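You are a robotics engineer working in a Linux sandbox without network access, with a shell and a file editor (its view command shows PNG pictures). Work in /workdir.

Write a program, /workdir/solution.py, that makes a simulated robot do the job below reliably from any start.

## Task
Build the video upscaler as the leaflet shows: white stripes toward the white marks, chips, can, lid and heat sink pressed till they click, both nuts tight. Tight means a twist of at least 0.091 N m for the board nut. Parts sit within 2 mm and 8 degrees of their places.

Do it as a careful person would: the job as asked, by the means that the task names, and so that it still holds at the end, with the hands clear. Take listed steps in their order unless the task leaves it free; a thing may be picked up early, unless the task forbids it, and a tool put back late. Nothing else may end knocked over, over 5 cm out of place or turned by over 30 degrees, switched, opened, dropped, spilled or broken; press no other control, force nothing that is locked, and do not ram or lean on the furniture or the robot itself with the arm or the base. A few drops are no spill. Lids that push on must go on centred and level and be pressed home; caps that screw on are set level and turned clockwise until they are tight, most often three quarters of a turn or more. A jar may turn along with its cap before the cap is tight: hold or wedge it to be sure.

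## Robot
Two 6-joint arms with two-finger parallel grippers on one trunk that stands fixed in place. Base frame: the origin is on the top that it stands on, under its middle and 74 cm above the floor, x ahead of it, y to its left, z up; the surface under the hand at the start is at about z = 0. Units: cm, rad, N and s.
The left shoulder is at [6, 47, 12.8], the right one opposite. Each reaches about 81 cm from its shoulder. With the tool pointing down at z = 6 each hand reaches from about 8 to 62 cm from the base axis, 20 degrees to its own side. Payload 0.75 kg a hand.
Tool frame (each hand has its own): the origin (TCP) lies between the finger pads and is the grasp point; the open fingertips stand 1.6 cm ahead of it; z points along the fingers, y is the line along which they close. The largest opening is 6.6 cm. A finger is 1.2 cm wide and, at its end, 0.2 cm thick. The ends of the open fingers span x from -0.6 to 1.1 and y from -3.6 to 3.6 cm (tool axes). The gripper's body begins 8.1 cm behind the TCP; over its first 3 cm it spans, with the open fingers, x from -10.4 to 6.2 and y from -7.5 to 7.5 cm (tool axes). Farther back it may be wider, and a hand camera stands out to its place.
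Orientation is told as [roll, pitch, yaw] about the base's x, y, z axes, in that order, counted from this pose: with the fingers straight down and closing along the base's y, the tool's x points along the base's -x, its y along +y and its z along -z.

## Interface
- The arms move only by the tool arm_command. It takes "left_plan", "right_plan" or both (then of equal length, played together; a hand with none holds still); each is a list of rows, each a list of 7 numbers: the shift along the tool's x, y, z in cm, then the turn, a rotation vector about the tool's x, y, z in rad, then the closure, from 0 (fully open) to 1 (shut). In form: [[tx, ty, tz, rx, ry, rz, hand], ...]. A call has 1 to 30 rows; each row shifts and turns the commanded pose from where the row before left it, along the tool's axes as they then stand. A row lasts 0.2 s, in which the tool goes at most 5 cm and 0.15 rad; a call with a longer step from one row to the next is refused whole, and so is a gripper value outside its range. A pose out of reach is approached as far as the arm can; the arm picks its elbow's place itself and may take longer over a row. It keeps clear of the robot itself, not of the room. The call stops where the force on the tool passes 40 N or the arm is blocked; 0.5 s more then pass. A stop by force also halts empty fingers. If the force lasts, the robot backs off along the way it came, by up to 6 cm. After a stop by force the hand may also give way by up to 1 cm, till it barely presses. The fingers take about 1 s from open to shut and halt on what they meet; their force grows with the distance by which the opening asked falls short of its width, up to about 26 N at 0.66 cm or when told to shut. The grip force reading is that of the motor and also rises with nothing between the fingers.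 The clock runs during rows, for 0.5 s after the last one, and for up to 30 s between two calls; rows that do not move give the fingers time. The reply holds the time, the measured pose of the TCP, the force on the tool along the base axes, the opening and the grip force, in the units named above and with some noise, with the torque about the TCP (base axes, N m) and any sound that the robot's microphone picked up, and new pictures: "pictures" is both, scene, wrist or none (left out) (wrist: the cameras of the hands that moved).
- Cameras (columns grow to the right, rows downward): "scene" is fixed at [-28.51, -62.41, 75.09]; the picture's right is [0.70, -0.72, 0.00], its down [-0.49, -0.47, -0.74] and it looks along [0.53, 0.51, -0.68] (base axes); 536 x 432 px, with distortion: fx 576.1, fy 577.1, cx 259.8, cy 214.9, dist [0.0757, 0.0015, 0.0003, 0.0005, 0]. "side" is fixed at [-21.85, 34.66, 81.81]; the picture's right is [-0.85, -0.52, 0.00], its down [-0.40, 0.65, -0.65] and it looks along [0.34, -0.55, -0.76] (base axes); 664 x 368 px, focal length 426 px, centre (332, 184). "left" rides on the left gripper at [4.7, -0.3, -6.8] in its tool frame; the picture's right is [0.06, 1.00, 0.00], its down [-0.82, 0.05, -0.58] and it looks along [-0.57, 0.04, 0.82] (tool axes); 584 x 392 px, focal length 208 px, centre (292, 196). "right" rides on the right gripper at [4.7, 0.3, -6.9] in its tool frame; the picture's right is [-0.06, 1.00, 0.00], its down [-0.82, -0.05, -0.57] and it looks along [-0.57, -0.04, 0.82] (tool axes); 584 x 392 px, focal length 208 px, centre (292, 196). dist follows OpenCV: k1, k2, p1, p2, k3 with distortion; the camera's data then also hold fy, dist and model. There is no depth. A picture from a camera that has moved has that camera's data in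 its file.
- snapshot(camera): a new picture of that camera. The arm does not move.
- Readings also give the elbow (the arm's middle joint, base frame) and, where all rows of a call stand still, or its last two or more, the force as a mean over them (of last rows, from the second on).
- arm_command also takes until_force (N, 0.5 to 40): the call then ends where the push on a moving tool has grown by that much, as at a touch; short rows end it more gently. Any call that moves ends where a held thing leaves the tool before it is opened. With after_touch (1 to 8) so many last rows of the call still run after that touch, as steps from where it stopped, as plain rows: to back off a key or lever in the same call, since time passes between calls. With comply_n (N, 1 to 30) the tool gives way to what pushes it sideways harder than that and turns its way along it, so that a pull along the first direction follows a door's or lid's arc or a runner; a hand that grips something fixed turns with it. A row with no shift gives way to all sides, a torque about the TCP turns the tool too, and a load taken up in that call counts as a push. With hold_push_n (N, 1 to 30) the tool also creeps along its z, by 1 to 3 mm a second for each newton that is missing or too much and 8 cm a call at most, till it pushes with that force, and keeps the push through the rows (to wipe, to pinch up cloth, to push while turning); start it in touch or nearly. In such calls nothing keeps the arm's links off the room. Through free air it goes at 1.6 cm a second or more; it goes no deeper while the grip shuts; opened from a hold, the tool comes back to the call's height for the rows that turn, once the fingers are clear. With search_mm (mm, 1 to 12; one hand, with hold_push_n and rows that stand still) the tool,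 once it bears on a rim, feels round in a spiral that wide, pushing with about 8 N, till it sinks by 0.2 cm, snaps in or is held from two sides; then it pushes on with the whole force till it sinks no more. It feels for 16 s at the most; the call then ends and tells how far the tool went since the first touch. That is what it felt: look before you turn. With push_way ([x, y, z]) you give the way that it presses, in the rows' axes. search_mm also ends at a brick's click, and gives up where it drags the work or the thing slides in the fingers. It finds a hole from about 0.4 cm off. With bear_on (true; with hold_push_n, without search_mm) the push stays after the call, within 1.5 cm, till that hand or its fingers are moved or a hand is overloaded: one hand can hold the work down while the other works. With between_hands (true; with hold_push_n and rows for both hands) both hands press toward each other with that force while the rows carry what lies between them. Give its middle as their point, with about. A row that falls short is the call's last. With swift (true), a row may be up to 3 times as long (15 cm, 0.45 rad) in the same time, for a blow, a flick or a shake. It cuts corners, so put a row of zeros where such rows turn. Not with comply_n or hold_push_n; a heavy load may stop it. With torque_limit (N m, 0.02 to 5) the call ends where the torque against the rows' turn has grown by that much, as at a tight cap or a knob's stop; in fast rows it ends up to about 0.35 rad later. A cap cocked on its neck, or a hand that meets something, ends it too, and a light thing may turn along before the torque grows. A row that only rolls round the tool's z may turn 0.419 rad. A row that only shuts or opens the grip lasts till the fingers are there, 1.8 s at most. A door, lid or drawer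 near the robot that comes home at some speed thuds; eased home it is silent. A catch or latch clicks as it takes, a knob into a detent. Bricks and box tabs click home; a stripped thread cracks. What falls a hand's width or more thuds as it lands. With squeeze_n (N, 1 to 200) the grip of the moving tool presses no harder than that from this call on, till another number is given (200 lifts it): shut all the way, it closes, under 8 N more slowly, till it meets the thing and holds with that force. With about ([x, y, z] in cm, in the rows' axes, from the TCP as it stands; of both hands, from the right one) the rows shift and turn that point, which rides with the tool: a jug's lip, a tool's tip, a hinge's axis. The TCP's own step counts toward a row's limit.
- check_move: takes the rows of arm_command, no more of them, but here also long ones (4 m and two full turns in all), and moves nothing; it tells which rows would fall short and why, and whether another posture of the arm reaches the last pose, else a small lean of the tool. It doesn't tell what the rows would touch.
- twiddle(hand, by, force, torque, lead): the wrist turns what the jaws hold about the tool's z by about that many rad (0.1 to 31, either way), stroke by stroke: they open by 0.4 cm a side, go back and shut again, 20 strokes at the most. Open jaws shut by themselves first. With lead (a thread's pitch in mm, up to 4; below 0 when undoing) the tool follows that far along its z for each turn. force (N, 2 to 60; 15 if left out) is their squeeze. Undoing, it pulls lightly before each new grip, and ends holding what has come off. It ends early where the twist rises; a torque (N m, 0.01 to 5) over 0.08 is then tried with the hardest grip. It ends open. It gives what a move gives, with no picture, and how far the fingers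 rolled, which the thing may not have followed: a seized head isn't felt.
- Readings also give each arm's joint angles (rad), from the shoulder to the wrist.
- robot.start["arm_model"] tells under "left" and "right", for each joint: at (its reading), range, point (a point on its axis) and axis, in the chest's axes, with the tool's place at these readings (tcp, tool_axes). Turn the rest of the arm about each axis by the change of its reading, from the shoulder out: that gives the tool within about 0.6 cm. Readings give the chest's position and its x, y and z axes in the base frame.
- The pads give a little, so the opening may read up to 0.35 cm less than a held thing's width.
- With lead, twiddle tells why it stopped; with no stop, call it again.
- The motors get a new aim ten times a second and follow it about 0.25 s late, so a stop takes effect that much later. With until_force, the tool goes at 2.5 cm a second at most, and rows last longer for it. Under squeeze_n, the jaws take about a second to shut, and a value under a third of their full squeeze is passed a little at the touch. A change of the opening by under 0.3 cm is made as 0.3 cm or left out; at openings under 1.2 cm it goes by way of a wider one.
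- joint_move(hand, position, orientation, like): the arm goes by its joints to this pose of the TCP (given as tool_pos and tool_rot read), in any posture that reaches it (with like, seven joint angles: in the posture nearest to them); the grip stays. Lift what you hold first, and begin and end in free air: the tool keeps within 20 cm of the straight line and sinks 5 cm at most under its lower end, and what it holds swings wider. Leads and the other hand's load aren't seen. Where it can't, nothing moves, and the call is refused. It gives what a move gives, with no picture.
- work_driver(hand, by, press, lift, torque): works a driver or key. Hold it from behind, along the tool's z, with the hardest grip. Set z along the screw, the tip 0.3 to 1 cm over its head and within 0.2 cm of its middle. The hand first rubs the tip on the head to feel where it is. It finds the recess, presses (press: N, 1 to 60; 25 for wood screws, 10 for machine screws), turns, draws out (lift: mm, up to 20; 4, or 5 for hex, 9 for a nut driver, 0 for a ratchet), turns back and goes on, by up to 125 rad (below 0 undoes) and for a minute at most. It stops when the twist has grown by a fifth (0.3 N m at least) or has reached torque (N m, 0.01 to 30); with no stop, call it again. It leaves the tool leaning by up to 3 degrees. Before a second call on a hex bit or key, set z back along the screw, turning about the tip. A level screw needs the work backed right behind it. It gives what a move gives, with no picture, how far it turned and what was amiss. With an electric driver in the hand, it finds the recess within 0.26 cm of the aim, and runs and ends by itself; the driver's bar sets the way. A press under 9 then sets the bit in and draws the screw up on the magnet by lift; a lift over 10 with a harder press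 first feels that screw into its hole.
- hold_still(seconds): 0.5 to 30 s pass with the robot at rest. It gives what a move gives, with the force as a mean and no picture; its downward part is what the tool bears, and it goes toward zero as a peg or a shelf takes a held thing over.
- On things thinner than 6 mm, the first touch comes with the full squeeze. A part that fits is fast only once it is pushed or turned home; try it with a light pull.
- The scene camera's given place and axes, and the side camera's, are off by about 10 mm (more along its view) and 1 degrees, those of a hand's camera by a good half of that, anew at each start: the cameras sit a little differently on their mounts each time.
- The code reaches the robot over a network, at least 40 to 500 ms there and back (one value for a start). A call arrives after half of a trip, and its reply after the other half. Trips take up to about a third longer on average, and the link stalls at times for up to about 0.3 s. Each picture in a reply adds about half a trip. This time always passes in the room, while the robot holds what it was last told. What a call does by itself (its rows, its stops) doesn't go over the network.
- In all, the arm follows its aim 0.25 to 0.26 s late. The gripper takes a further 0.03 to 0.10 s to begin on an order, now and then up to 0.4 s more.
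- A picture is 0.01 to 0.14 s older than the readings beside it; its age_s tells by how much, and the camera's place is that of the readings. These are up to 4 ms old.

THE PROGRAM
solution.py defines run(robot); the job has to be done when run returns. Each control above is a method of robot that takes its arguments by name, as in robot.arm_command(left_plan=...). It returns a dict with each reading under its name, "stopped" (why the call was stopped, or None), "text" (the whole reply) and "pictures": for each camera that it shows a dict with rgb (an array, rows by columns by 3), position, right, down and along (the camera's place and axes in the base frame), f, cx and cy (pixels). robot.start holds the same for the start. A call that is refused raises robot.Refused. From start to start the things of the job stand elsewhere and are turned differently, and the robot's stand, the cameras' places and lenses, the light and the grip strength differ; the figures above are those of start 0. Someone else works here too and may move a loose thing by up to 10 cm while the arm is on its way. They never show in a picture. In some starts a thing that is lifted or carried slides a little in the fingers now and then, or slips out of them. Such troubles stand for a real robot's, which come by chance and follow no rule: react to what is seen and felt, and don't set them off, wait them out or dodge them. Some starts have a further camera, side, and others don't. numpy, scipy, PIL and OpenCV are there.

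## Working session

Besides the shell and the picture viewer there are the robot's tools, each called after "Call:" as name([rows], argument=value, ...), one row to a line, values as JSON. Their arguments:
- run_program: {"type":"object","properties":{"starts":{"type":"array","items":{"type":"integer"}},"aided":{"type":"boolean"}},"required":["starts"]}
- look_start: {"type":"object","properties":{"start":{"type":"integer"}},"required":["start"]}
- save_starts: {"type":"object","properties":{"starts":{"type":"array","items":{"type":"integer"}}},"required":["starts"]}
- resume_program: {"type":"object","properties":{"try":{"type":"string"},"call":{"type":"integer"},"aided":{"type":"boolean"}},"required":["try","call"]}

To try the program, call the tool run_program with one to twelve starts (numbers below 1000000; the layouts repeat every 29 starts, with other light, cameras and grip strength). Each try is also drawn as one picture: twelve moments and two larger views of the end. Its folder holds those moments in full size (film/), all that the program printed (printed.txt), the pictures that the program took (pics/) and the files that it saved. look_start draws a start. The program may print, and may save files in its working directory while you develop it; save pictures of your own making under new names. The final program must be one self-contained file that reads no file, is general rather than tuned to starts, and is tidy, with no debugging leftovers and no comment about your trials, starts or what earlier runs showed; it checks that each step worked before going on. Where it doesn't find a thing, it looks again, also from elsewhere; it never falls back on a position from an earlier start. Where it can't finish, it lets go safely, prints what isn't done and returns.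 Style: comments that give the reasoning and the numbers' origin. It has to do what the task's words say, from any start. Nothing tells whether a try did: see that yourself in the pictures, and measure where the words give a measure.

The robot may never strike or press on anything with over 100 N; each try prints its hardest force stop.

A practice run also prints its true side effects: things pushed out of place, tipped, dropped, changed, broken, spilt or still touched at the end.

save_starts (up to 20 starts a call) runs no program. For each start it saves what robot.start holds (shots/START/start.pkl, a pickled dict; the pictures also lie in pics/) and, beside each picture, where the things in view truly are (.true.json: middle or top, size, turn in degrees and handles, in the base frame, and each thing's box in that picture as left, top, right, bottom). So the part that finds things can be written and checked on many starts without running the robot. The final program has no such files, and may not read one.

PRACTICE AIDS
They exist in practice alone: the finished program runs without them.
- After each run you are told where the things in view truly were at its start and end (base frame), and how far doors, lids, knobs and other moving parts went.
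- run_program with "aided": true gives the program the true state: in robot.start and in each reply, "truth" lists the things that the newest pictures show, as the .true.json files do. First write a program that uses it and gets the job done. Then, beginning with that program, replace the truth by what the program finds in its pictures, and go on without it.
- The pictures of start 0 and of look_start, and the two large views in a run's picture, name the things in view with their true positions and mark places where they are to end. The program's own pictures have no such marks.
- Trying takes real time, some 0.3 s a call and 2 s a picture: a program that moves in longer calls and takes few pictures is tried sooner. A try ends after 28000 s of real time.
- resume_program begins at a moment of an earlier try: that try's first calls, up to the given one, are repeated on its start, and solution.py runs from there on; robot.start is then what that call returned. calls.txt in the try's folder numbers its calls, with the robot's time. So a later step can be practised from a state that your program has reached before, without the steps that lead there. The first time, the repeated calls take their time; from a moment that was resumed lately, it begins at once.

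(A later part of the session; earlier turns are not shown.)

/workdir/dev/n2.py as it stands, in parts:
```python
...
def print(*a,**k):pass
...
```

```bash
cd /workdir && cat src/c_arm.py src/d_parts.py
```

```text
# -------------------------------------------------------------------------------------- moving
OPENING = 6.6  # cm, the fingers wide open
TIP = 1.6  # cm from the TCP to the fingertips
MOUNT = from_twist([4.651, 0.264, -6.868, -0.468, -0.498, 1.576])  # the camera, as drawn
# The soft joints, measured as the difference between aim and reading while they move either way
# or bear on something, with the hand 50 cm from the shoulder.
STICK = np.array([0.003, 0.017, 0.008, 0.005, 0.003, 0.002])  # rad of lead that friction takes
SAG = np.array([0.0, 0.020, 0.007, 0.0, 0.002, 0.0])  # rad by which the arm's weight bends them
STIFF = np.array([150, 300, 330, 40, 120, 40])  # N m per rad
STEP = 0.13  # cm; the motors' aims ignore changes of less than a millimetre


LOG=[];TAG=[""] #DBG
class Trouble(Exception):
    """A step did not work; it may be tried again."""


class Arm:
    """One arm. Poses given to it are true ones: it allows for the joints' offsets."""

    def __init__(self, robot, side):
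        self.robot, self.side = robot, side
        self.chain = Chain(robot.start, side)
        self.offsets, self.mount = np.zeros(6), MOUNT
        self.closure = 0.0
        self.clicks = 0
        self.take(robot.start)
        self.aim = self.chain.forward(self.q)

    def take(self, reply):
        """Notes a reply's readings. The pose is told more finely than the joint angles."""
        self.reply = reply
        coarse = np.array(reply[self.side + "_joint angles"])[Chain.JOINTS]
        fine = self.chain.solve(read_pose(reply, self.side), coarse)
        self.q = coarse if fine is None else fine
        if reply.get('heard') or reply.get('stopped'): print('   EXTRA',reply['time_s'],reply.get('heard'),reply.get('stopped')) #DBG
        self.clicks += "snap" in str(reply.get("heard"))
        self.gap = reply[self.side + "_finger_gap"]
        self.force = np.array(reply.get(self.side + "_mean force", reply[self.side + "_ft_force"]))
        # About the hand's own axis, only the last joint's friction shows in the torque.
        self.torque = -read_pose(reply, self.side)[:3, 2] @ reply[self.side + "_moment"]
        return reply

    @property
    def tool(self):
        return self.chain.forward(self.q + self.offsets)

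    @property
    def camera(self):
        return self.tool @ self.mount

    def joints_for(self, target, near=None):
        q = self.chain.solve(target, (self.q if near is None else near) + self.offsets)
        if q is None or np.any(np.clip(q - self.offsets, *self.chain.limits.T) != q - self.offsets):
            raise Trouble("a pose is out of reach")
        return q - self.offsets

    def rows(self, *aims, pace=4.5):
        """Rows that lead from the present aim through others; the robot allows 5 cm, 0.15 rad."""
        rows = []
        for start, aim in zip((self.aim, *aims), aims):
            turn = to_twist(inverse(start) @ aim)[3:]
            shift = aim[:3, 3] - start[:3, 3]
            n = int(max(np.linalg.norm(shift) / pace, np.linalg.norm(turn) / 0.14)) + 1
            axes = [(start @ pose(turn=turn * k / n))[:3, :3] for k in range(n)]
            rows += [[*(a.T @ shift / n), *(turn / n), self.closure] for a in axes]
        return rows

    def play(self, rows, **options):
        """Sends rows, 30 to a call, and follows the aim. Returns False if the robot stopped."""
        for k in range(0, len(rows), 30):
            plan = [[float(v) for v in row] for row in rows[k:k + 30]]
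            self.take(self.robot.arm_command(**{self.side + "_plan": plan}, **options))
            if self.reply["stopped"]:
                self.aim = self.chain.forward(self.q)
                return False
            for row in plan:
                self.aim = self.aim @ from_twist(row)
        return True

    def rest(self, rows=1):
        return [[0, 0, 0, 0, 0, 0, self.closure]] * rows

    def aim_at(self, q, way):
        """The aim that brings the joints to q against weight and friction, moving this way."""
        reach = np.linalg.norm(self.chain.forward(q)[:2, 3] - self.chain.points[0, :2])
        grow = np.array([1, reach / 50, 1, 1, 1, 1])  # the shoulder's load grows with the reach
        return self.chain.forward(q + grow * (np.clip(way / 0.002, -1, 1) * STICK - SAG))

    def travel(self, *targets, pace=3.0, slack=2.5):
        """Goes along straight lines. Returns whether it has got within `slack` cm of the end."""
        q, aims = self.q, []
        for start, target in zip((self.tool, *targets), targets):
            twist = gap_between(target, start)
            n = int(max(np.linalg.norm(twist[:3]) / pace, np.linalg.norm(twist[3:]) / 0.1)) + 1
            for k in range(1, n + 1):
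                before, q = q, self.joints_for(moved(start, twist * k / n), q)
                if not aims:
                    aims.append(self.aim_at(before, q - before))
                aims.append(self.aim_at(q, q - before))
        if not self.play(self.rows(*aims)):
            return False
        miss = gap_between(targets[-1], self.tool)
        if np.linalg.norm(miss[:3])>.8: print('  SHORT',targets[-1][:3,3],miss) #DBG
        # A turn counts as the shift that it would give to a usual move of 22 cm.
        if max(np.linalg.norm(miss[:3]), 22 * np.linalg.norm(miss[3:])) < slack:
            return True
        self.reset_aim()  # the robot has cut rows short, so later ones would go astray
        return False

    def reset_aim(self):
        """Names the aim outright, in free air. Rows only shift it, so it is unknown at first
        and after a stop."""
        self.aim = self.aim_at(self.q, np.zeros(6))
        turn = Rotation.from_matrix(self.aim[:3, :3] @ DOWN[:3, :3]).as_euler("xyz")
        before=self.tool #DBG
        self.take(self.robot.joint_move(hand=self.side, position=self.aim[:3, 3].tolist(),
                                        orientation=turn.tolist(),
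                                        like=np.insert(self.q, 2, 0).tolist()))
        print('  reset',gap_between(self.tool,before),self.reply['stopped']) #DBG

    def nudge(self, twist):
        """Moves the aim slowly by a twist along the base axes."""
        return self.play(self.rows(moved(self.aim, twist), pace=0.5))

    def push(self, newtons):
        """Bears down that much harder, straight down: each joint is bent by its share."""
        jac = self.chain.jacobian(self.q)
        bend = -jac[2] / 100 * newtons / STIFF
        return self.play(self.rows(moved(self.aim, jac @ bend), pace=0.3) + self.rest(2))

    def descend(self, goal, end, touch):
        """Steps down over a pose to the height `end` above it, or till something bears the hand.

        Joints that keep moving one way follow far more finely than joints that hunt, so the hand
        is steered while it sinks. A halt only counts below the height `touch`. Returns the height.
        """
        outward = np.r_[goal[:2, 3] - self.chain.points[0, :2], 0]
        outward /= np.linalg.norm(outward)
        lag, forces = 0.0, []
        s='' #DBG
        for step in range(60):
            error = gap_between(goal, self.tool)
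            height = -error[2]
            s+=' (%d %d %d|%.0f)'%(round(100*np.cross(outward,error[:3])[2]),round(-100*outward@error[:3]),round(100*height),self.force[2]) #DBG
            if np.linalg.norm(error[:2]) > 1.5:
                raise Trouble("the hand is held off its way")
            forces.append(self.force[2])
            # In free air friction reads as up to 6 N, and holds the hand back by up to 0.4 cm.
            borne = self.force[2] - min(np.median(forces[:5]), 6)
            if height < end + 0.05 or lag > 0.9 or (lag > 0.4 and borne > 4) or borne > 12:
                break
            # The arm gives way outward as it sticks and slips, so that error is met more gently.
            error[:3] = 0.9 * error[:3] - 0.4 * outward * (outward @ error[:3])
            error[2] = -STEP
            error[3:] *= 0.8 if step < 4 else 0.0  # the turn is settled while still well above
            if not self.nudge(error):
                break
            sunk = height - (self.tool[2, 3] - goal[2, 3])
            lag = max(0.0, lag + STEP - sunk) if height < touch else 0.0
        print('  down',step,s,np.round(gap_between(goal,self.tool)[3:]*1000)) #DBG
        return self.tool[2, 3] - goal[2, 3]

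    def rise(self, by, pace=0.5):
        return self.travel(shifted(self.tool, (0, 0, by)), pace=pace)

    def roll(self, angle, step, **options):
        """Turns the hand clockwise about its own axis."""
        n = int(np.ceil(abs(angle) / step))
        return self.play([[0, 0, 0, 0, 0, angle / n, self.closure]] * n, **options)

    def twist(self):
        """The torque that holds the hand back from turning clockwise; the mean of six readings."""
        readings = []
        for _ in range(6):
            self.play(self.rest(1))
            readings.append(self.torque)
        return np.mean(readings)

    def grip(self, gap):
        """Sets the opening; 0 shuts the fingers with their full force."""
        self.closure = float(np.clip(1 - gap / OPENING, 0, 1))
        self.play(self.rest(1))

    def ease(self):
        """Takes the arm's weight off the work, so that the hand stays put when it opens."""
        self.play(self.rest(3))
        if self.force[2] > 6:
            self.push(4 - self.force[2])

    def let_go(self, gap, rise):
        self.ease()
        self.grip(min(gap, OPENING))
        self.rise(rise)

    def look(self):
        self.play(self.rest(1), pictures="wrist")
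        picture = self.reply["pictures"][self.side]
        LENS[:] = picture["f"], picture["cx"] - 0.5, picture["cy"] - 0.5  # as OpenCV counts pixels
        rgb = picture["rgb"]
        LOG.append(dict(tag=TAG[0], rgb=rgb, q=self.q, cam=self.camera, tool=self.tool, gap=self.gap, truth=self.reply.get("truth"), t=self.reply["time_s"], mount=self.mount)) #DBG
        return View(rgb, self.camera, behind_fingers(self, rgb.shape))


def hand_at(x, y, z, yaw, lean=0.0):
    """The tool with its fingertips' middle at a point, leaning away from its camera's side."""
    return level(x, y, z, yaw) @ DOWN @ pose(turn=(0, -lean, 0)) @ pose((0, 0, -TIP))


def calibrate(arm, views, board):
    """Fits the joints' offsets, the camera's mount and the board's place to pads seen.

    Each view is (joint readings, pads, their pixels). Returns the board and the rms miss in px.
    """
    def unpack(x):
        return x[:6], MOUNT @ from_twist(x[6:12]), level(x[12], x[13], BOARD_TOP, x[14])

    def misses(x):
        offsets, mount, place = unpack(x)
        out = [project(inverse(arm.chain.forward(q + offsets) @ mount) @ place, PAD_POINTS[pads])
               - pixels for q, pads, pixels in views]
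        return np.r_[np.concatenate(out).ravel(), x[:12] / spread]

    # The hand is off by 2 to 6 degrees and the camera by some millimetres. The first joint is
    # held, since its offset would only turn the whole scene.
    spread = np.array([0.003] + [0.05] * 5 + [1.0] * 3 + [0.05] * 3)
    x = np.r_[arm.offsets, to_twist(inverse(MOUNT) @ arm.mount), board[:2, 3], yaw_of(board)]
    fit = least_squares(misses, x, x_scale="jac")
    arm.offsets, arm.mount, board = unpack(fit.x)
    return board, np.sqrt(np.mean(fit.fun[:-12] ** 2))


def finger_edges(gap):
    """The outline of both fingertips in the tool's frame, measured in the hand's pictures."""
    sides = []
    for s in (-1, 1):
        y = s * (gap / 2 + 0.02)
        sides += [edge((-0.19, y, TIP), (-0.39, y, -2.0), (-1, 0, 0), trim=0.3),
                  edge((-0.19, y, TIP), (0.87, y, TIP), (0, -s, 1), 0.05, 0.15),
                  edge((0.87, y + s * 0.05, TIP), (1.38, y + s * 1.24, -1.0), (1, 0, 0), trim=0.3)]
    return np.concatenate(sides)


def behind_fingers(arm, shape, margin=2):
    """The pixels that the fingers cover: their tips' outline, drawn on to the picture's rim."""
    mask = np.zeros(shape[:2], np.uint8)
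    for s in (-1, 1):
        y = s * arm.gap / 2
        far, near, out, back = project(inverse(arm.mount), [
            (-0.19, y, TIP), (0.87, y, TIP), (1.38, y + s * 1.24, -1.0), (-0.39, y, -2.0)])
        bend = near + 1.5 * (out - near)
        corners = [far, near, bend, bend + (s * 300, -10), bend + (s * 300, 300),
                   far + 6 * (back - far)]
        cv2.fillPoly(mask, [np.round(corners).astype(np.int32)], 1)
    return cv2.dilate(mask, np.ones((2 * margin + 1,) * 2, np.uint8))


def square_fingers(arm, pictures):
    """Finds the last joint's offset, which only shows in how the fingers lie in the picture.

    The fingers are grey and the bench and board are not, so they stand out in the mean colour
    strength of some pictures. Returns the share of their outline that was found.
    """
    colour = np.mean([np.ptp(rgb, axis=2) for rgb in pictures], axis=0).astype(np.float32)
    edges, hand = finger_edges(arm.gap), np.eye(4)
    for reach in (14, 8, 4, 2):
        pixels, normals, fall = find_edges(-colour, inverse(arm.mount) @ hand, edges, reach)
        good = fall > 2
        hand, miss = fit_pose(arm.mount, hand, np.eye(4), [0.1, 0.1, 0.1, 0.001, 0.001, 0.1],
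                              edges[good, 0], pixels[good], normals[good], reach / 4)
    roll = yaw_of(hand)
    arm.offsets[5] += roll
    arm.mount = level(0, 0, 0, -roll) @ arm.mount
    print('fingers',to_twist(hand)) #DBG
    return np.sum(np.abs(miss) < 1) / len(edges)


# --------------------------------------------------------------------------------------- parts
# A part's frame has its origin at the middle of its top, x away from the stripe, z up.


def prism(corners, top=0.0, foot=None):
    """The corners of a convex body, or with no foot of a flat patch."""
    return np.array([(x, y, z) for z in {top, top if foot is None else foot} for x, y in corners])


def slab(half_x, half_y):
    return box(-half_x, half_x, -half_y, half_y)


def grey(rgb):
    return rgb.astype(np.float32).mean(axis=2, keepdims=True)


def colour(rgb):
    return rgb.astype(np.float32)


@dataclass
class Kind:
    """A kind of part. Lengths and shades are measured in close pictures of it, and the width
    is the opening that the fingers read on it."""
    name: str
    width: float  # where the jaws take it
    length: float  # along the jaws
    tall: float  # from its foot to its top
    stand: float  # the foam under it in the tray
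    depth: float  # how far below its top the fingertips go
    symmetry: int  # how often it looks the same in a full turn; 0 if it is round
    regions: list  # each is some convex bodies of one shade, the later covering the earlier
    shades: list  # of the ground and the regions: one row for each way that light may fall
    patch: np.ndarray  # the body whose picture is searched for
    core: np.ndarray  # the body whose picture is fitted; it leaves out rims that may glint
    least: float  # the likeness from close by that other things stay under
    mark: float = 0  # the last region's least contrast (below 0: darker), about half the usual
    grounds: tuple = ()  # the shades of the ground where it does not lie in the tray
    channel: object = grey

    def is_marked(self, contrast):
        return contrast * self.mark >= self.mark ** 2


def chip(name, half, text):
    """A black chip of some half length: its sides, its top, lines of text and the stripe."""
    top, patch = slab(half, 0.69), prism(slab(half + 0.2, 0.89), 0, -0.35)
    stripe = box(0.135 - half, 0.5 - half, -0.62, 0.62)
    regions = [[prism(top, 0, -0.35)], [prism(top)], [prism(box(*line)) for line in text],
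               [prism(stripe)]]
    return Kind(name, width=1.55, length=2 * half, tall=0.65, stand=0.5, depth=0.42, symmetry=1,
                regions=regions, shades=[(130, 70, 40, 80, 210)], patch=patch, core=patch,
                least=0.7, mark=80, grounds=(65,))


LONG_CHIP = chip("long scaler chip", 2.575,
                 [(-1.45, 1.85, 0.08, 0.44), (-0.85, 1.25, -0.44, -0.08)])
FRAME_CHIP = chip("frame store chip", 1.575,
                  [(-0.85, 1.25, 0.06, 0.33), (-0.6, 1.0, -0.33, -0.06)])
# The can: its metal, which may mirror anything, the stripe, the label and the lettering.
CAN = Kind("clock can", width=1.27, length=2.0, tall=0.8, stand=0.5, depth=0.45, symmetry=1,
           regions=[[prism(slab(1.0, 0.6))], [prism(box(-0.93, -0.55, -0.48, 0.48))],
                    [prism(box(-0.47, 0.83, -0.26, 0.26))],
                    [prism(box(-0.38, -0.05, -0.11, 0.11)), prism(box(0.07, 0.74, -0.12, 0.12))]],
           shades=[(125, metal, 205, 185, 110) for metal in (110, 150, 210)],
           patch=prism(slab(1.2, 0.8)), core=prism(slab(0.8, 0.45)),
           least=0.55, mark=-25, grounds=(75,))
# The lid is as grey as the tray, so it is known by its six holes.
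LID = Kind("shield lid", width=3.0, length=3.6, tall=0.8, stand=0.0, depth=0.5, symmetry=2,
           regions=[[prism(ring(x, y, 0.1, 8)) for x in (-1, 0, 1) for y in (-0.6, 0.6)]],
           shades=[(130, 40)], patch=prism(slab(1.45, 1.1)), core=prism(slab(1.45, 1.1)),
           least=0.5, mark=-15)
# The heat sink is a black block: its sides and its top.
SINK = Kind("heat sink", width=1.3, length=2.4, tall=2.2, stand=0.0, depth=1.0, symmetry=2,
            regions=[[prism(slab(1.18, 0.67), 0, -2.2)], [prism(slab(1.18, 0.67))]],
            shades=[(130, 35, 35)], patch=prism(slab(1.4, 0.9)),
            core=prism(slab(1.4, 0.9), 0.1, -2.3), least=0.75, grounds=(75,))
# The output board is known, and taken, by its jack block with a red, a white and a yellow square.
OUTPUT = Kind("output board", width=4.1, length=1.5, tall=1.5, stand=0.0, depth=0.9, symmetry=1,
              regions=[[prism(box(-0.55, 0.55, y - 0.45, y + 0.45))] for y in (1.38, 0, -1.38)],
              shades=[((40, 40, 40), (190, 35, 35), (200, 200, 200), (190, 150, 25))],
              patch=prism(slab(0.75, 2.0)), core=prism(slab(0.75, 2.0)), least=0.7, channel=colour)
# A brass nut: its side, its top, which may shine, and the bore.
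NUT = Kind("board nut", width=1.5, length=1.5, tall=1.2, stand=0.0, depth=0.8, symmetry=0,
           regions=[[prism(ring(0, 0, 0.75, 24), 0, -1.2)], [prism(ring(0, 0, 0.74, 24))],
                    [prism(ring(0, 0, 0.26, 12))]],
           shades=[((140, 140, 140), (160, 120, 40), np.multiply((120, 90, 25), shine),
                    (70, 55, 20)) for shine in (1, 1.9)],
           patch=prism(ring(0, 0, 0.95, 16)), core=prism(ring(0, 0, 0.52, 16)),
           least=0.68, mark=-16, grounds=((50, 115, 80), (30, 50, 125)), channel=colour)


@dataclass
class View:
    rgb: np.ndarray
    camera: np.ndarray
    hidden: np.ndarray  # the pixels that the fingers cover


def top_view(view, grid, channel=colour):
    """A picture's values at a grid of points, and which of these points it shows."""
    pixels = project(inverse(view.camera), grid)
    seen = inside(view.rgb, pixels) & (sample(view.hidden, pixels) == 0)
    return np.maximum(sample(channel(view.rgb), pixels), 0), seen


def bare_bench(views, grid):
    """Which points of a grid show the bench's green mat in some view."""
    bare = False
    for view in views:
        top, seen = top_view(view, grid)
        r, g, b = cv2.split(top)
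        bare = bare | seen & (g - np.maximum(r, b) > 0.05 * (g + 20))
    return bare


def find_changes(before, after, grid):
    """The patches that differ between two scans, each point as the nearest camera sees it.

    Returns each as (weight, pose), with the pose's x along the patch.
    """
    change, nearest = np.zeros(grid.shape[:2], np.float32), np.full(grid.shape[:2], np.inf)
    for old, new in zip(before, after):
        (a, seen), (b, seen_now) = top_view(old, grid), top_view(new, grid)
        a, b = (cv2.GaussianBlur(np.log(top + 20), (0, 0), 0.6) for top in (a, b))
        seen = cv2.erode(np.uint8(seen & seen_now), None, iterations=3) > 0
        b -= np.median((b - a)[seen])  # the exposure changes from picture to picture
        distance = np.linalg.norm(grid - new.camera[:3, 3], axis=-1)
        use = seen & (distance < nearest)
        # A shade counts as new only where no neighbouring point had it.
        change[use] = np.maximum(b - cv2.dilate(a, None), cv2.erode(a, None) - b).max(axis=2)[use]
        nearest[use] = distance[use]
    # A tenth is the pictures' grain; the cap keeps a thin glint from outweighing a whole part.
    change = cv2.GaussianBlur(np.clip(change - 0.1, 0, 0.3), (0, 0), 1.5)
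    find_changes.dbg=change #DBG
    count, labels = cv2.connectedComponents(np.uint8(change > 0.05))
    patches = []
    for label in range(1, count):
        points, weights = grid[labels == label], change[labels == label]
        if len(points) > 30:  # a third of a nut
            (xx, xy), (_, yy) = np.cov(points[:, :2].T, aweights=weights)
            patches.append((weights.sum(), level(*np.average(points, 0, weights),
                                                 np.arctan2(2 * xy, xx - yy) / 2)))
    return patches


def on_any_ground(kind):
    """The kind as it may look on the bench or the board too, at the price of more false finds."""
    more = [(ground, *shades[1:]) for ground in kind.grounds for shades in kind.shades]
    return replace(kind, shades=kind.shades + more)


def correlate(layers, patterns):
    return sum(cv2.matchTemplate(layer, pattern.astype(np.float32), cv2.TM_CCORR)
               for layer, pattern in zip(layers, patterns))


def search_part(kind, view, middle, half, yaws, step=0.1):
    """Matches drawings of the part with a top view of a level square, in each of some turns.

    Logarithms of the shades are compared, less a plane for the light; a likeness of 1 means the
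    same pattern at the same contrast. Returns the best places as (likeness, pose), in order.
    """
    n = int(np.linalg.norm(kind.patch[:, :2], axis=1).max() / step) + 2
    grid = bench_grid(middle, half + n * step, middle[2], step)
    top, seen = top_view(view, grid, kind.channel)
    layers = np.array(cv2.split(np.log((cv2.GaussianBlur(top, (0, 0), 0.04 / step) + 20) / 100)))
    hull = cv2.convexHull(kind.patch[:, :2].astype(np.float32))[:, 0]
    shapes = [(body[body[:, 2] == 0, :2], k + 1) for k, bodies in enumerate(kind.regions)
              for body in bodies]
    scores = []
    for yaw in yaws:
        mask = draw([(hull, 1)], n * step, step, yaw)
        y, x = np.indices(mask.shape)
        light = np.linalg.qr(np.c_[mask.ravel(), (mask * x).ravel(), (mask * y).ravel()])[0]
        own = correlate([np.sum(layers ** 2, axis=0)], [mask])
        for plane in light.T:
            own -= correlate([layers.sum(axis=0)], [plane.reshape(mask.shape)]) ** 2 / len(layers)
        # The drawing is made three times finer, and blurred as the camera blurs.
        labels = draw(shapes, (n + 1 / 3) * step, step / 3, yaw).astype(int)
        likeness = []
        for shades in kind.shades:
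            drawing = cv2.GaussianBlur(np.array(shades, np.float32)[labels], (0, 0), 0.24 / step)
            drawing = np.log(np.array(cv2.split(drawing[1::3, 1::3])) + 20) * mask
            drawing -= (light @ (light.T @ drawing.mean(axis=0).ravel())).reshape(mask.shape)
            likeness.append(2 * correlate(layers, drawing) / (np.abs(own) + np.sum(drawing ** 2)))
        whole = correlate([np.float32(seen)], [mask]) > 0.9 * mask.sum()
        scores.append(np.max(likeness, axis=0) * whole)
    best, turn = np.max(scores, axis=0), np.argmax(scores, axis=0)
    found = []
    for _ in range(8):
        j, i = np.unravel_index(best.argmax(), best.shape)
        found.append((best[j, i], level(*grid[j + n, i + n], yaws[turn[j, i]])))
        cv2.circle(best, (int(i), int(j)), int(1.3 / step), 0.0, -1)  # no two parts lie closer
    return found


def depth_in(body, to_camera, pixels):
    """How far each pixel lies inside the outline of a convex body, in px."""
    corners = project(to_camera, body)
    corners = corners[cv2.convexHull(corners.astype(np.float32), returnPoints=False)[:, 0]]
    along = np.roll(corners, -1, axis=0) - corners
    inward = along[:, ::-1] * [-1, 1] / (np.linalg.norm(along, axis=1, keepdims=True) + 1e-9)
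    return (pixels @ inward.T - np.sum(corners * inward, axis=1)).min(axis=1)


def shares(kind, to_camera, pixels, blur):
    """A column for each region's share of each pixel, and three for a sloping ground."""
    columns = [sum(expit(1.7 * depth_in(body, to_camera, pixels) / blur) for body in bodies)
               for bodies in kind.regions]
    return np.c_[np.transpose(columns), np.ones(len(pixels)), (pixels - pixels.mean(axis=0)) / 50]


def fit_part(kind, view, guess, spread):
    """The pose at which a part's regions, each of whatever shade suits it, explain the picture.

    `spread` says how far each part of the twist may go. Returns the pose and how much lighter
    the last region is than what it covers.
    """
    spread = np.array(spread, float) * [1, 1, 1, 1, 1, kind.symmetry > 0]
    free, v = np.flatnonzero(spread), np.zeros(6)
    to_camera, size = inverse(view.camera) @ guess, view.rgb.shape[1::-1]
    for blur in (1.6, 1.0, 1.0):  # px; the wider blur draws the fit in from farther off
        corners = project(to_camera @ from_twist(v), kind.core)
        low = np.clip(corners.min(axis=0), 0, size).astype(int)
        high = np.clip(corners.max(axis=0) + 1, 0, size).astype(int)
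        pixels = np.mgrid[low[0]:high[0], low[1]:high[1]].reshape(2, -1).T
        keep = depth_in(kind.core, to_camera @ from_twist(v), pixels) > 0
        pixels = pixels[keep & (view.hidden[pixels[:, 1], pixels[:, 0]] == 0)]
        if len(pixels) < 50:
            return guess, 0.0
        # The camera's own blur is about 0.87 px.
        soft = cv2.GaussianBlur(kind.channel(view.rgb), (0, 0), np.sqrt(blur ** 2 - 0.75))
        values = soft[pixels[:, 1], pixels[:, 0]].reshape(len(pixels), -1)
        weight = np.ones((len(pixels), 1))
        for _ in range(3):
            columns = shares(kind, to_camera @ from_twist(v), pixels, blur)
            solver = np.linalg.pinv(columns * weight, 1e-4)
            shades = solver @ (values * weight)
            miss = values - columns @ shades
            noise = 1.5 * np.median(np.abs(miss)) + 0.5
            jac = []
            for d in np.eye(6)[free] * 1e-3:
                change = shares(kind, to_camera @ from_twist(v + d), pixels, blur) - columns
                change = change @ shades * weight / 1e-3
                jac.append((change - (columns * weight) @ (solver @ change)).ravel())
            # After the blur only about one pixel in 16 is independent of its neighbours.
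            jac, pull = np.array(jac) / (4 * noise), (miss * weight).ravel() / (4 * noise)
            hold = 1 / spread[free] ** 2
            v[free] += np.linalg.solve(jac @ jac.T + np.diag(hold), jac @ pull - hold * v[free])
            # Glints and shadow edges fit no region, and count less from now on.
            weight = (1 + np.mean(miss ** 2, axis=1, keepdims=True) / (2.5 * noise) ** 2) ** -0.5
    fit_part.ex=1 - np.mean(miss ** 2) / np.mean(values.var(axis=0) + 1) #DBG
    return guess @ from_twist(v), shades[len(kind.regions) - 1].mean()
```

```bash
cd /workdir && sed -n 236,310p src/e_job.py
```

```text
                return
            self.slide_board(shift)

    def slide_board(self, shift):
        """Slides the board by the header, or by the jack block once that stands over it."""
        arm = self.arm
        width, top = (OUTPUT.width, 2.3) if len(self.done) > 6 else (2.6, 0.8)
        handle = level(6.8, 0, top)
        arm.closure = 1 - (width + SPARE) / OPENING
        self.approach(over(handle, 2.0))
        before, grasp = self.board, over(self.board @ handle, -0.45)
        arm.travel(shifted(grasp, (0, 0, 1.5)), pace=1)
        arm.descend(grasp, 0, 0.6)
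        arm.grip(0)
        print('slide gap',arm.gap) #DBG
        if abs(arm.gap - width) < 0.4:
            goal = shifted(arm.tool, shift)
            arm.travel(goal, pace=0.4)
            for _ in range(2):  # the board's friction holds the soft arm back
                print('  slide lag',gap_between(goal, arm.tool)[:3],arm.force) #DBG
                arm.nudge(np.clip(gap_between(goal, arm.tool), -0.8, 0.8) * [1, 1, 0, 0, 0, 0])
        arm.let_go(width + SPARE, 2)
        self.find_board()
        self.slid[:2] += (self.board - before)[:2, 3]

    # ---- the parts

    def on_board(self, points):
        return np.all(np.abs(carry(inverse(self.board), points)[..., :2]) < (9.8, 6.8), axis=-1)

    def candidates(self, kind, views):
        """Where the views show something like the part off the board, the likeliest first.

        From afar a part's likeness is up to 0.2 less than from close by.
        """
        turns = np.arange(-1.5, 1.6, 0.15) - AHEAD if kind.symmetry else [-AHEAD]
        found = []
        for view in views:
            middle = (*view.camera[:2, 3] + (0, 4), TRAY_FLOOR + kind.stand + kind.tall)
            for likeness, part in search_part(kind, view, middle, 16, turns):
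                if (likeness > kind.least - 0.2 and in_the_open(part)
                        and not self.on_board(part[:3, 3])):
                    # Foam blocks and rims can have a part's outline, but they lack its mark.
                    contrast = fit_part(kind, view, part, FLAT)[1]
                    found.append((likeness + 0.25 * kind.is_marked(contrast), part))
        found.sort(key=lambda f: -f[0])
        print(' cand',kind.name,' | '.join('%.2f %s %d'%(s,P[:2,3].round(1),np.degrees(yaw_of(P))) for s,P in found[:5])) #DBG
        return [part for _, part in found]

    def measure(self, kind, part):
        """Looks closely from two places. Returns the part's pose, or None if it is not there."""
        self.arm.closure = 1 - (kind.width + SPARE) / OPENING
        for _ in range(3):
            views, poses = [], []
            # The two lines of sight part by enough to tell the part's height.
            for back, height, turn in ((3.2, 3.6, 0.5), (0.0, 2.0, 2.0)):
                # The gripper is long: till a part is sure, it does not swing toward the leaflet.
                yaw = np.clip(yaw_of(level(0, 0, 0, AHEAD) @ part), -turn, turn) - AHEAD
                sight = over(level(*part[:3, 3], yaw), height, back)
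                self.go(sight, min(CLEAR, part[2, 3] + height))
                views.append(self.arm.look())
                likeness, part = recognise(kind, views[-1], part, 1.8)
                # The wrist cannot turn far enough for a part that lies the wrong way round.
                if likeness < kind.least - 0.15 or np.cos(yaw_of(part) + AHEAD) < -0.4:
                    return None
                poses.append(part)
            shift = cross_sights(views, poses)
            if abs(shift[2]) < 0.25:
                # The guess, a known floor, is then about as good as the sights: 0.06 cm.
                likeness, part = recognise(kind, views[-1], shifted(part, shift / 2), 0.3)
                return part if likeness > kind.least else None
            # It lies on another floor, or was moved between the looks.
            floors = kind.tall + np.array([0, TRAY_FLOOR, TRAY_FLOOR + kind.stand])
            floor = floors[np.abs(floors - part[2, 3] - shift[2]).argmin()]
            part = shifted(part, shift / shift[2] * (floor - part[2, 3]))
```

```bash
cd /workdir && grep -n -A14 "== shield lid" runs/035_start160/dbg.txt | cut -c1-900; echo; grep -n -A14 "== shield lid" runs/035_start151/dbg.txt | cut -c1-900; cat dev/s.sh; cat dev/endz.py; ls runs | tail -15
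```

```text
76:== shield lid 591.7
77- cand shield lid 0.88 [  3.6 -20.8] -98 | 0.88 [  3.7 -20.8] -90 | 0.58 [ 15.7 -28.8] -124 | 0.56 [ 11.  -38.4] -47 | 0.56 [  4.7 -22. ] -98
78- recog 0.61 -63 0.89 [  3.646 -20.845   1.2  ] -94.6
79- recog 0.87 -45 0.86 [  3.65  -20.832   1.2  ] -94.4
80- recog 0.88 -45 0.86 [  3.649 -20.842   1.221] -94.4
81-  down 11  (5 22 134|2) (2 5 119|1) (0 3 105|2) (-1 6 100|2) (-1 -3 91|2) (-3 0 76|2) (-5 -6 55|2) (-7 -9 42|2) (1 -7 29|2) (5 3 22|1) (2 1 11|3) (2 4 -7|3) [ 0. -6. -4.]
82- pick z 1.22 closing [0.031 0.024 0.001] held [0.064 0.02  0.076 0.003 0.    0.   ] 0.87 2.92
83-  board 41 [-0.001 -0.011 -0.007 -0.001 -0.001  0.001]
84-  in hand [0.001 0.002 0.001] 0.85 2.92
85-  down 17  (16 -4 188|1) (10 11 184|2) (10 9 176|2) (-3 -9 146|-0) (-11 0 143|1) (-12 -1 131|2) (-10 6 122|1) (0 2 105|2) (0 -1 97|2) (1 -1 85|2) (2 -3 72|1) (1 -3 55|2) (2 -1 47|2) (0 -5 26|2) (4 -1 23|4) (4 1 22|6) (4 2 21|7) (4 2 20|14) [-1. -3. -2.]
86-   EXTRA 676.0 snap None
87-  board 49 [-0.019  0.015 -0.013 -0.001 -0.001 -0.   ]
88-  down 11  (-2 12 131|1) (-7 2 109|1) (-8 -5 94|2) (-4 1 83|2) (-3 -2 75|2) (-1 -2 66|2) (6 -5 54|2) (6 -9 25|2) (7 -6 22|6) (7 -6 22|8) (8 -5 22|10) (8 -5 22|10) [ 2. -1.  3.]
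89-  feel 0.2
90-  press -6 22|15) (5 -5 21|17) (5 -5 20|19) (4 -5 21|21) (4 -4 21|28) (4 -3 21|30) (4 -3 21|30) (4 -2 21|33) 0.21 [-1.54 -9.42 33.13] 0

101:== shield lid 584.8
102- cand shield lid 1.06 [  9.  -24.2] -98 | 0.87 [  8.9 -24.2] -98 | 0.68 [  8.  -23.1] -98 | 0.68 [  9.3 -22.2] -98 | 0.66 [  7.8 -23. ] -98
103- recog 0.71 -67 0.76 [  8.884 -24.143   1.2  ] -97.7
104- recog 0.79 -70 0.84 [  8.903 -24.135   1.2  ] -97.9
105- recog 0.81 -70 0.84 [  8.901 -24.145   1.219] -97.9
106-  down 12  (2 -3 136|2) (1 -7 111|2) (-2 -1 105|2) (-4 9 97|3) (-3 -3 86|0) (-5 -7 80|1) (-4 -7 57|1) (-4 -6 49|3) (-5 -1 38|1) (10 1 27|2) (8 3 13|3) (5 0 9|2) (3 6 -5|2) [ 1. -1. -0.]
107- pick z 1.22 closing [ 0.019  0.048 -0.004] held [ 0.11   0.014  0.077 -0.004  0.001 -0.001] 0.87 2.93
108-  board 38 [ 0.005  0.     0.03  -0.003  0.001  0.   ]
109-  in hand [ 0.133 -0.003 -0.   ] 0.75 2.93
110-Trouble: the shield lid has slid in the fingers
111-  TRUTH 629.4 [('upscal', [16.9, -0.3, 1.7], -90.0, 0), ('shield', [16.6, -0.5, 3.4], -90.0, 1)]
112-  down 14  (4 -28 200|1) (4 -42 156|1) (-1 -23 140|1) (-3 -7 123|0) (-6 6 121|2) (-2 19 120|2) (3 27 108|2) (4 12 98|1) (3 14 90|2) (2 4 68|2) (3 3 57|3) (0 1 47|2) (-1 -8 34|2) (-1 -5 26|7) (0 -3 21|16) [-13.   4.   0.]
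113-  reset [-0.033  0.016  0.028 -0.    -0.002 -0.001] None
114- cand shield lid 1.06 [  9.  -24.1] -98 | 0.88 [  9.  -24.2] -98 | 0.72 [  8.  -22.9] -98 | 0.72 [  9.3 -22.1] -98 | 0.66 [  8. -23.] -98
115- recog 0.71 -74 0.77 [  8.965 -24.099   1.2  ] -98.0
# short view of a run's dbg
for r in "$@"; do echo -n "#### ${r#*_start} "; grep -E '^(==|Trouble|Stopped|Not done|All parts|END|survey|  TRUTH|  nut [0-9h]|Traceback|.*Error|HOOK)|EXTRA.*(thud|crack)' runs/$r/dbg.txt | cut -c1-200 | awk '/^==/{printf "%s ",substr($2,1,2);next}/^  nut h/{printf "h%s t%s] ",$3,$4;next}/^  nut/{gsub(/[][]/," ");printf "[n%s z%s ",$2,$5;next}/^survey/{printf "(%s %s %s) ",$2,$3,$4;next}/^All/{printf "OK ";next}{print}'; done
import pickle,glob,sys,numpy as np
Z={'long':1.9,'fram':1.9,'cloc':2.0,'shie':1.8,'heat':2.9,'outp':2.9,'boar':3.0}
for r in sorted(sum([glob.glob('runs/%s*'%a) for a in sys.argv[1:]],[])):
    try: L=pickle.load(open(r+'/log.pkl','rb'))[0]
    except Exception: continue
    if L[-1]['tag']!='end': print(r,'unfinished');continue
    T=L[-1]['truth'] or []
    print(r[5:],len(T),[(u['name'][:5],u['centre'][2],u['tilt']) for u in T if u['name'][:4] in Z and (abs(u['centre'][2]-Z[u['name'][:4]])>.05 or u['tilt'])],end=' | ')
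034_start154
034_start160
034_start172
035_start146
035_start147
035_start148
035_start149
035_start150
035_start151
035_start152
035_start153
035_start155
035_start156
035_start157
035_start160
```

```bash
cd /workdir && sed -n 415,430p runs/035_start160/calls.txt | cut -c1-400; ls runs/035_start160; sed -n 115,135p runs/035_start151/dbg.txt | cut -c1-600; sed -n 600,610p runs/035_start151/calls.txt | cut -c1-300; cat dev/quiet.py; cat mk.sh
```

```text
415 663.8 s arm_command
416 665.0 s arm_command
417 666.2 s arm_command
418 667.4 s arm_command
419 668.6 s arm_command
420 669.7 s arm_command
421 670.9 s arm_command
422 672.5 s arm_command
423 674.7 s arm_command
424 676.0 s arm_command
425 678.4 s arm_command
426 680.2 s arm_command
427 681.4 s arm_command
428 683.4 s arm_command
429 684.8 s arm_command
430 686.0 s arm_command
calls.txt
dbg.txt
film
film.png
log.pkl
pics
printed.txt
solution.py
 recog 0.71 -74 0.77 [  8.965 -24.099   1.2  ] -98.0
 recog 0.78 -63 0.82 [  8.979 -24.079   1.2  ] -98.4
 recog 0.80 -63 0.82 [  8.975 -24.097   1.237] -98.4
  down 11  (-7 -13 143|2) (-4 -8 127|2) (-4 3 116|3) (3 0 105|2) (8 1 89|2) (7 3 81|3) (8 3 65|2) (7 6 56|2) (3 2 43|2) (-14 4 26|2) (-14 4 10|3) (-7 6 -2|2) [ 2. -1. -2.]
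 pick z 1.24 closing [-0.009  0.014  0.002] held [0.034 0.011 0.043 0.    0.004 0.   ] 0.85 2.93
  board 38 [ 0.006  0.017 -0.006 -0.003 -0.     0.   ]
  in hand [0.001 0.001 0.   ] 0.84 2.93
  down 17  (-15 -28 163|0) (-15 9 162|1) (4 3 150|1) (4 10 146|2) (5 2 132|1) (6 2 119|2) (6 2 117|2) (4 -2 106|2) (4 -7 97|2) (6 -6 80|2) (4 -4 67|2) (3 -2 58|2) (4 1 49|1) (4 0 39|2) (3 1 21|3) (2 1 20|7) (2 1 19|9) (2 2 19|12) [-6.  2.  3.]
   EXTRA 714.5 snap None
  board 44 [ 0.009 -0.006  0.01  -0.004  0.001 -0.   ]
  down 11  (-9 -7 143|2) (-5 -8 121|0) (2 0 98|0) (7 -3 90|2) (6 -6 66|2) (5 -3 53|2) (0 0 40|2) (2 6 34|3) (2 8 27|3) (1 4 17|8) (1 4 17|11) (1 4 17|15) [-1.  2.  2.]
  feel 0.13
  press |12) (2 3 18|16) (2 3 18|17) (2 3 18|22) (2 3 18|24) (2 3 18|26) (2 4 18|30) (2 4 19|31) (2 5 19|35) 0.19 [-0.5  -3.6  34.85] 0
== heat sink 748.8
 cand heat sink 1.20 [ 14.5 -24.9] -98 | 1.17 [ 14.5 -24.9] -98 | 0.99 [ 14.3 -26.2] -98 | 0.96 [ 14.8 -31.8] -98 | 0.89 [  9.5 -30.5] -4
 recog 0.97 -64 0.95 [ 14.478 -24.902   2.6  ] -97.8
 recog 0.94 -22 0.94 [ 14.476 -24.918   2.6  ] -97.9
 recog 0.94 -22 0.94 [ 14.477 -24.906   2.574] -97.9
  down 16  (-7 3 198|2) (-7 0 184|2) (0 5 170|2) (2 3 161|2) (18 3 138|2) (16 -2 128|2) (11 0 117|2) (-7 -4 105|2) (-9 -8 93|2) (-10 -6 82|3) (-4 -9 70|2) (1 -6 54|2) (1 -5 44|2) (1 0 38|2) (3 10 22|1) (-3 6 15|1) (0 8 1|2) [-2. -2.  9.]
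 pick z 2.57 closing [-0.01  -0.041 -0.009] held [-0.026  0.003  0.051  0.001 -0.     0.   ] 0.95 1.22
  board 39 [ 0.007  0.013  0.027 -0.002  0.001  0.   ]
600 707.5 s arm_command
601 708.2 s arm_command
602 709.0 s arm_command
603 709.8 s arm_command
604 710.6 s arm_command
605 711.7 s arm_command
606 713.5 s arm_command
607 714.5 s arm_command
608 716.3 s arm_command
609 717.6 s arm_command
610 718.4 s arm_command

import builtins
_out=open('dbg.txt','w')
def print(*a,**k): builtins.print(*a,**k,file=_out,flush=True)
# dev build: keeps the #DBG lines;  "sh mk.sh final" strips them
if [ "$1" = final ]; then cat src/[a-e]_*.py | grep -v '#DBG' > solution.py; else cat src/[a-e]_*.py "$@" > solution.py; fi
```

```bash
cd /workdir && cat > dev/early.py <<'E'
# all the cases in which a snap was heard before the fingertip press
import glob,sys,re
for r in sorted(sum([glob.glob('runs/%s*'%a) for a in sys.argv[1:]],[])):
    try: L=open(r+'/dbg.txt').read().split('\n')
    except Exception: continue
    tag=''
    for i,l in enumerate(L):
        if l.startswith('=='): tag=l[3:13]
        if 'EXTRA' in l and 'snap' in l:
            # next non-extra line
            j=i+1
            while j<len(L) and 'EXTRA' in L[j]: j+=1
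            if not L[j].startswith('  press'):
                k=i-1
                while k>0 and not L[k].startswith('  down'): k-=1
                fe=[x for x in L[j:j+6] if x.startswith('  feel')]
                print(r[5:],tag,'| before:',L[i-1][:6],L[k][-70:],'| after:',L[j][:7],L[j][-60:] if L[j].startswith('  down') else '',fe[:1])
E
python3 dev/early.py 028 029 030 031 032 033 034 035 | cut -c1-260
```

```text
032_start121 shield lid | before:   down 1 -3 42|2) (1 1 25|2) (2 0 18|8) (2 0 17|10) (3 0 16|13) [-3. -1.  2.] | after: == heat  []
032_start132 clock can  | before:   in h  -4 64|2) (-6 -4 48|2) (-6 1 34|3) (-3 -2 18|2) (-2 -2 3|3) [0. 2. 1.] | after:   down  3 19|6) (2 4 18|10) (2 4 17|11) (2 -1 5|14) [-14.   0.   1.] []
032_start134 long scale | before:   boar 2) (-2 2 20|7) (-2 2 20|10) (-2 2 19|11) (-2 2 20|12) [-12.   2.  -4.] | after:   down  (-1 7 17|9) (-1 7 16|11) (2 3 7|11) (2 2 7|13) [-9.  2. -4.] ['  feel 0.07']
032_start135 long scale | before:   down  -1 22|2) (4 -1 17|3) (2 3 15|8) (1 3 14|12) (1 3 13|14) [-5. -2.  2.] | after: == fram  []
033_start141 shield lid | before:   in h  4 61|2) (2 3 47|2) (-3 -5 30|2) (-4 0 21|2) (-5 -1 4|2) [-6.  0.  4.] | after:   down  (0 6 12|4) (-1 7 10|8) (-1 2 0|11) (-1 1 0|14) [-6.  1. -2.] []
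033_start145 shield lid | before:   down 25|3) (-3 1 18|5) (-3 3 16|11) (-3 3 16|11) (-3 3 15|13) [-4.  4.  0.] | after: == heat  []
034_start160 shield lid | before:   down (3 0 23|1) (4 0 18|5) (2 1 18|9) (2 1 17|12) (2 1 16|14) [ 1. -1.  1.] | after: == heat  []
035_start151 shield lid | before:   down  (4 0 39|2) (3 1 21|3) (2 1 20|7) (2 1 19|9) (2 2 19|12) [-6.  2.  3.] | after:   board  ['  feel 0.13']
035_start160 shield lid | before:   down 0 -5 26|2) (4 -1 23|4) (4 1 22|6) (4 2 21|7) (4 2 20|14) [-1. -3. -2.] | after:   board  ['  feel 0.2']
```

```bash
cd /workdir && cp solution.py dev/sol_035.py && cat > solution.py <<'E'
import numpy as np
def run(robot):
    def show(t,r):
        lid=[(u['centre'],u['tilt']) for u in r.get('truth',[]) if 'shield' in u['name']]
        print(t,r['time_s'],r['right_tool_pos'],r.get('right_mean force'),r['right_ft_force'],r['right_finger_gap'],r.get('heard'),lid)
    show('start',robot.start)
    for k in range(6):
        show('rest',robot.arm_command(right_plan=[[0,0,0,0,0,0,1]]*3,pictures='wrist'))
    for k in range(2):
        show('up',robot.arm_command(right_plan=[[0,0,-0.2,0,0,0,1]]+[[0,0,0,0,0,0,1]]*2,pictures='wrist'))
    show('open',robot.arm_command(right_plan=[[0,0,0,0,0,0,0.3]],pictures='wrist'))
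    for k in range(2):
        show('rest',robot.arm_command(right_plan=[[0,0,0,0,0,0,0.3]]*3,pictures='wrist'))
E
```

```text
(no output)
```

Call:
resume_program(try="035_start160", call=421, aided=true)

```text
start 160: the program ran to its end; ended at 691 s after 11 calls; force stops 0; side effects: none; picture: runs/036_start160/film.png
truly, at the start (base frame, cm): upscaler board middle [13.9, 4.3, 1.7], turned -94.0 degrees; output board middle [7.2, -27.6, 1.1], turned -94.0 degrees; long scaler chip middle [17.0, -17.1, 1.2], turned -94.0 degrees; frame store chip middle [12.5, -15.7, 1.2], turned -94.0 degrees; frame store chip middle [7.9, -15.4, 1.2], turned -94.0 degrees; clock can middle [3.5, -14.9, 1.3], turned -94.0 degrees; shield lid middle [3.9, -20.9, 0.8], turned -94.0 degrees; heat sink middle [9.5, -21.3, 1.5], turned -94.0 degrees; board nut middle [16.7, -24.1, 1.0], turned -94.0 degrees; board nut middle [16.3, -29.2, 1.0], turned -94.0 degrees; leaflet middle [35.8, 4.5, 13.3], turned -93.0 degrees; chip tray middle [10.0, -21.6, 0.7], turned -94.0 degrees
truly, at the end (base frame, cm): upscaler board middle [16.9, 0.2, 1.7], turned -91.0 degrees; output board middle [7.2, -27.6, 1.1], turned -94.0 degrees; long scaler chip middle [21.0, 5.1, 1.9], turned -91.0 degrees; frame store chip middle [17.0, 6.4, 1.9], turned -91.0 degrees; frame store chip middle [13.0, 6.4, 1.9], turned -91.0 degrees; clock can middle [12.7, 0.6, 2.0], turned -91.0 degrees; shield lid middle [16.7, 0.3, 2.0], turned -91.0 degrees; heat sink middle [9.5, -21.3, 1.5], turned -94.0 degrees; board nut middle [16.7, -24.1, 1.0], turned -94.0 degrees; board nut middle [16.3, -29.2, 1.0], turned -94.0 degrees; leaflet middle [35.8, 4.5, 13.3], turned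 -93.0 degrees; chip tray middle [10.1, -21.5, 0.7], turned -94.0 degrees
start 670.9 [16.45, 0.75, 3.45] None [-0.4, -2.3, 12.7] 2.92 None [([16.7, 0.4, 1.9], 0)]
rest 672.5 [16.45, 0.75, 3.45] [-0.46, -2.42, 13.25] [-0.8, -2.5, 13.5] 2.92 None [([16.7, 0.4, 1.9], 0)]
rest 674.3 [16.45, 0.75, 3.45] [-0.71, -2.49, 13.42] [-0.6, -2.6, 13.1] 2.92 None [([16.7, 0.4, 1.9], 0)]
rest 676.1 [16.45, 0.75, 3.45] [-0.59, -2.6, 13.0] [-0.7, -2.9, 12.5] 2.92 None [([16.7, 0.4, 1.9], 0)]
rest 677.8 [16.45, 0.75, 3.45] [-0.7, -2.23, 12.57] [-0.7, -1.8, 12.6] 2.92 None [([16.7, 0.4, 1.9], 0)]
rest 679.6 [16.45, 0.75, 3.45] [-0.69, -3.17, 12.51] [-1.2, -2.8, 12.7] 2.92 None [([16.7, 0.4, 1.9], 0)]
rest 681.4 [16.45, 0.75, 3.45] [-0.8, -2.8, 12.22] [-1.4, -3.3, 12.8] 2.92 None [([16.7, 0.4, 1.9], 0)]
up 683.2 [16.45, 0.75, 3.46] [-0.85, -4.39, 10.25] [-1.2, -3.5, 9.8] 2.92 None [([16.7, 0.4, 1.9], 0)]
up 685.0 [16.44, 0.75, 3.46] [-0.8, -3.5, 6.97] [-0.9, -2.9, 6.6] 2.92 None [([16.7, 0.4, 2.0], 0)]
open 686.6 [16.42, 0.73, 3.31] [-0.41, -1.96, 2.06] [-0.9, -0.7, 1.0] 4.62 snap [([16.7, 0.3, 2.0], 0)]
rest 688.5 [16.42, 0.72, 3.28] [-0.3, -1.57, 1.03] [0.1, -1.0, 0.7] 4.62 None [([16.7, 0.3, 2.0], 0)]
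rest 690.3 [16.42, 0.72, 3.25] [-0.18, -1.23, 1.11] [-0.6, -1.9, 0.8] 4.62 None [([16.7, 0.3, 2.0], 0)]
```

```bash
cd /workdir && cat > solution.py <<'E'
import numpy as np
def run(robot):
    def show(t,r):
        lid=[(u['centre'],u['tilt']) for u in r.get('truth',[]) if 'shield' in u['name']]
        print(t,r['time_s'],r['right_tool_pos'],r.get('right_mean force'),r['right_finger_gap'],r.get('heard'),lid)
        return r
    show('start',robot.start)
    for k in range(10):
        r=show('down',robot.arm_command(right_plan=[[0,0,0.15,0,0,0,1]]+[[0,0,0,0,0,0,1]]*2,pictures='wrist'))
        if r.get('heard') or r['right_ft_force'][2]>30: break
    for k in range(k+3):
        show('up',robot.arm_command(right_plan=[[0,0,-0.15,0,0,0,1]]+[[0,0,0,0,0,0,1]]*2,pictures='wrist'))
    show('open',robot.arm_command(right_plan=[[0,0,0,0,0,0,0.3]],pictures='wrist'))
    for k in range(1):
        show('rest',robot.arm_command(right_plan=[[0,0,0,0,0,0,0.3]]*3,pictures='wrist'))
E
```

```text
(no output)
```

Call:
resume_program(try="035_start160", call=421, aided=true)

```text
start 160: the program ran to its end; ended at 689 s after 10 calls; force stops 0; side effects: up base is still touched; picture: runs/037_start160/film.png
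truly, at the start (base frame, cm): upscaler board middle [13.9, 4.3, 1.7], turned -94.0 degrees; output board middle [7.2, -27.6, 1.1], turned -94.0 degrees; long scaler chip middle [17.0, -17.1, 1.2], turned -94.0 degrees; frame store chip middle [12.5, -15.7, 1.2], turned -94.0 degrees; frame store chip middle [7.9, -15.4, 1.2], turned -94.0 degrees; clock can middle [3.5, -14.9, 1.3], turned -94.0 degrees; shield lid middle [3.9, -20.9, 0.8], turned -94.0 degrees; heat sink middle [9.5, -21.3, 1.5], turned -94.0 degrees; board nut middle [16.7, -24.1, 1.0], turned -94.0 degrees; board nut middle [16.3, -29.2, 1.0], turned -94.0 degrees; leaflet middle [35.8, 4.5, 13.3], turned -93.0 degrees; chip tray middle [10.0, -21.6, 0.7], turned -94.0 degrees
truly, at the end (base frame, cm): upscaler board middle [16.9, 0.2, 1.7], turned -91.0 degrees; output board middle [7.2, -27.6, 1.1], turned -94.0 degrees; long scaler chip middle [21.0, 5.1, 1.9], turned -91.0 degrees; frame store chip middle [17.0, 6.4, 1.9], turned -91.0 degrees; frame store chip middle [13.0, 6.5, 1.9], turned -91.0 degrees; clock can middle [12.7, 0.7, 2.0], turned -91.0 degrees; shield lid middle [16.7, 0.4, 1.8], turned -91.0 degrees; heat sink middle [9.5, -21.3, 1.5], turned -94.0 degrees; board nut middle [16.7, -24.1, 1.0], turned -94.0 degrees; board nut middle [16.3, -29.2, 1.0], turned -94.0 degrees; leaflet middle [35.8, 4.5, 13.3], turned -93.0 degrees; chip tray middle [10.1, -21.5, 0.7], turned -94.0 degrees
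start 670.9 [16.45, 0.75, 3.45] None 2.92 None [([16.7, 0.4, 1.9], 0)]
down 672.5 [16.45, 0.76, 3.45] [-0.88, -3.59, 14.38] 2.92 None [([16.7, 0.4, 1.9], 0)]
down 674.3 [16.45, 0.76, 3.44] [-0.82, -4.42, 15.29] 2.92 None [([16.7, 0.4, 1.9], 0)]
down 676.1 [16.43, 0.71, 3.35] [-1.61, -7.74, 16.78] 2.92 snap [([16.7, 0.4, 1.8], 0)]
up 677.8 [16.43, 0.71, 3.34] [-1.52, -7.58, 14.23] 2.92 None [([16.7, 0.4, 1.8], 0)]
up 679.6 [16.43, 0.7, 3.34] [-1.41, -6.17, 12.05] 2.92 None [([16.7, 0.4, 1.8], 0)]
up 681.4 [16.43, 0.7, 3.34] [-1.17, -6.55, 10.16] 2.92 None [([16.7, 0.4, 1.8], 0)]
up 683.2 [16.43, 0.7, 3.34] [-1.69, -6.2, 7.75] 2.92 None [([16.7, 0.4, 1.8], 0)]
up 685.0 [16.43, 0.7, 3.34] [-1.14, -4.6, 4.44] 2.92 None [([16.7, 0.4, 1.8], 0)]
open 686.6 [16.42, 0.66, 3.1] [-0.99, -4.34, 1.19] 4.62 None [([16.7, 0.4, 1.8], 0)]
rest 688.5 [16.42, 0.67, 3.1] [-0.65, -4.08, -0.06] 4.62 None [([16.7, 0.4, 1.8], 0)]
```

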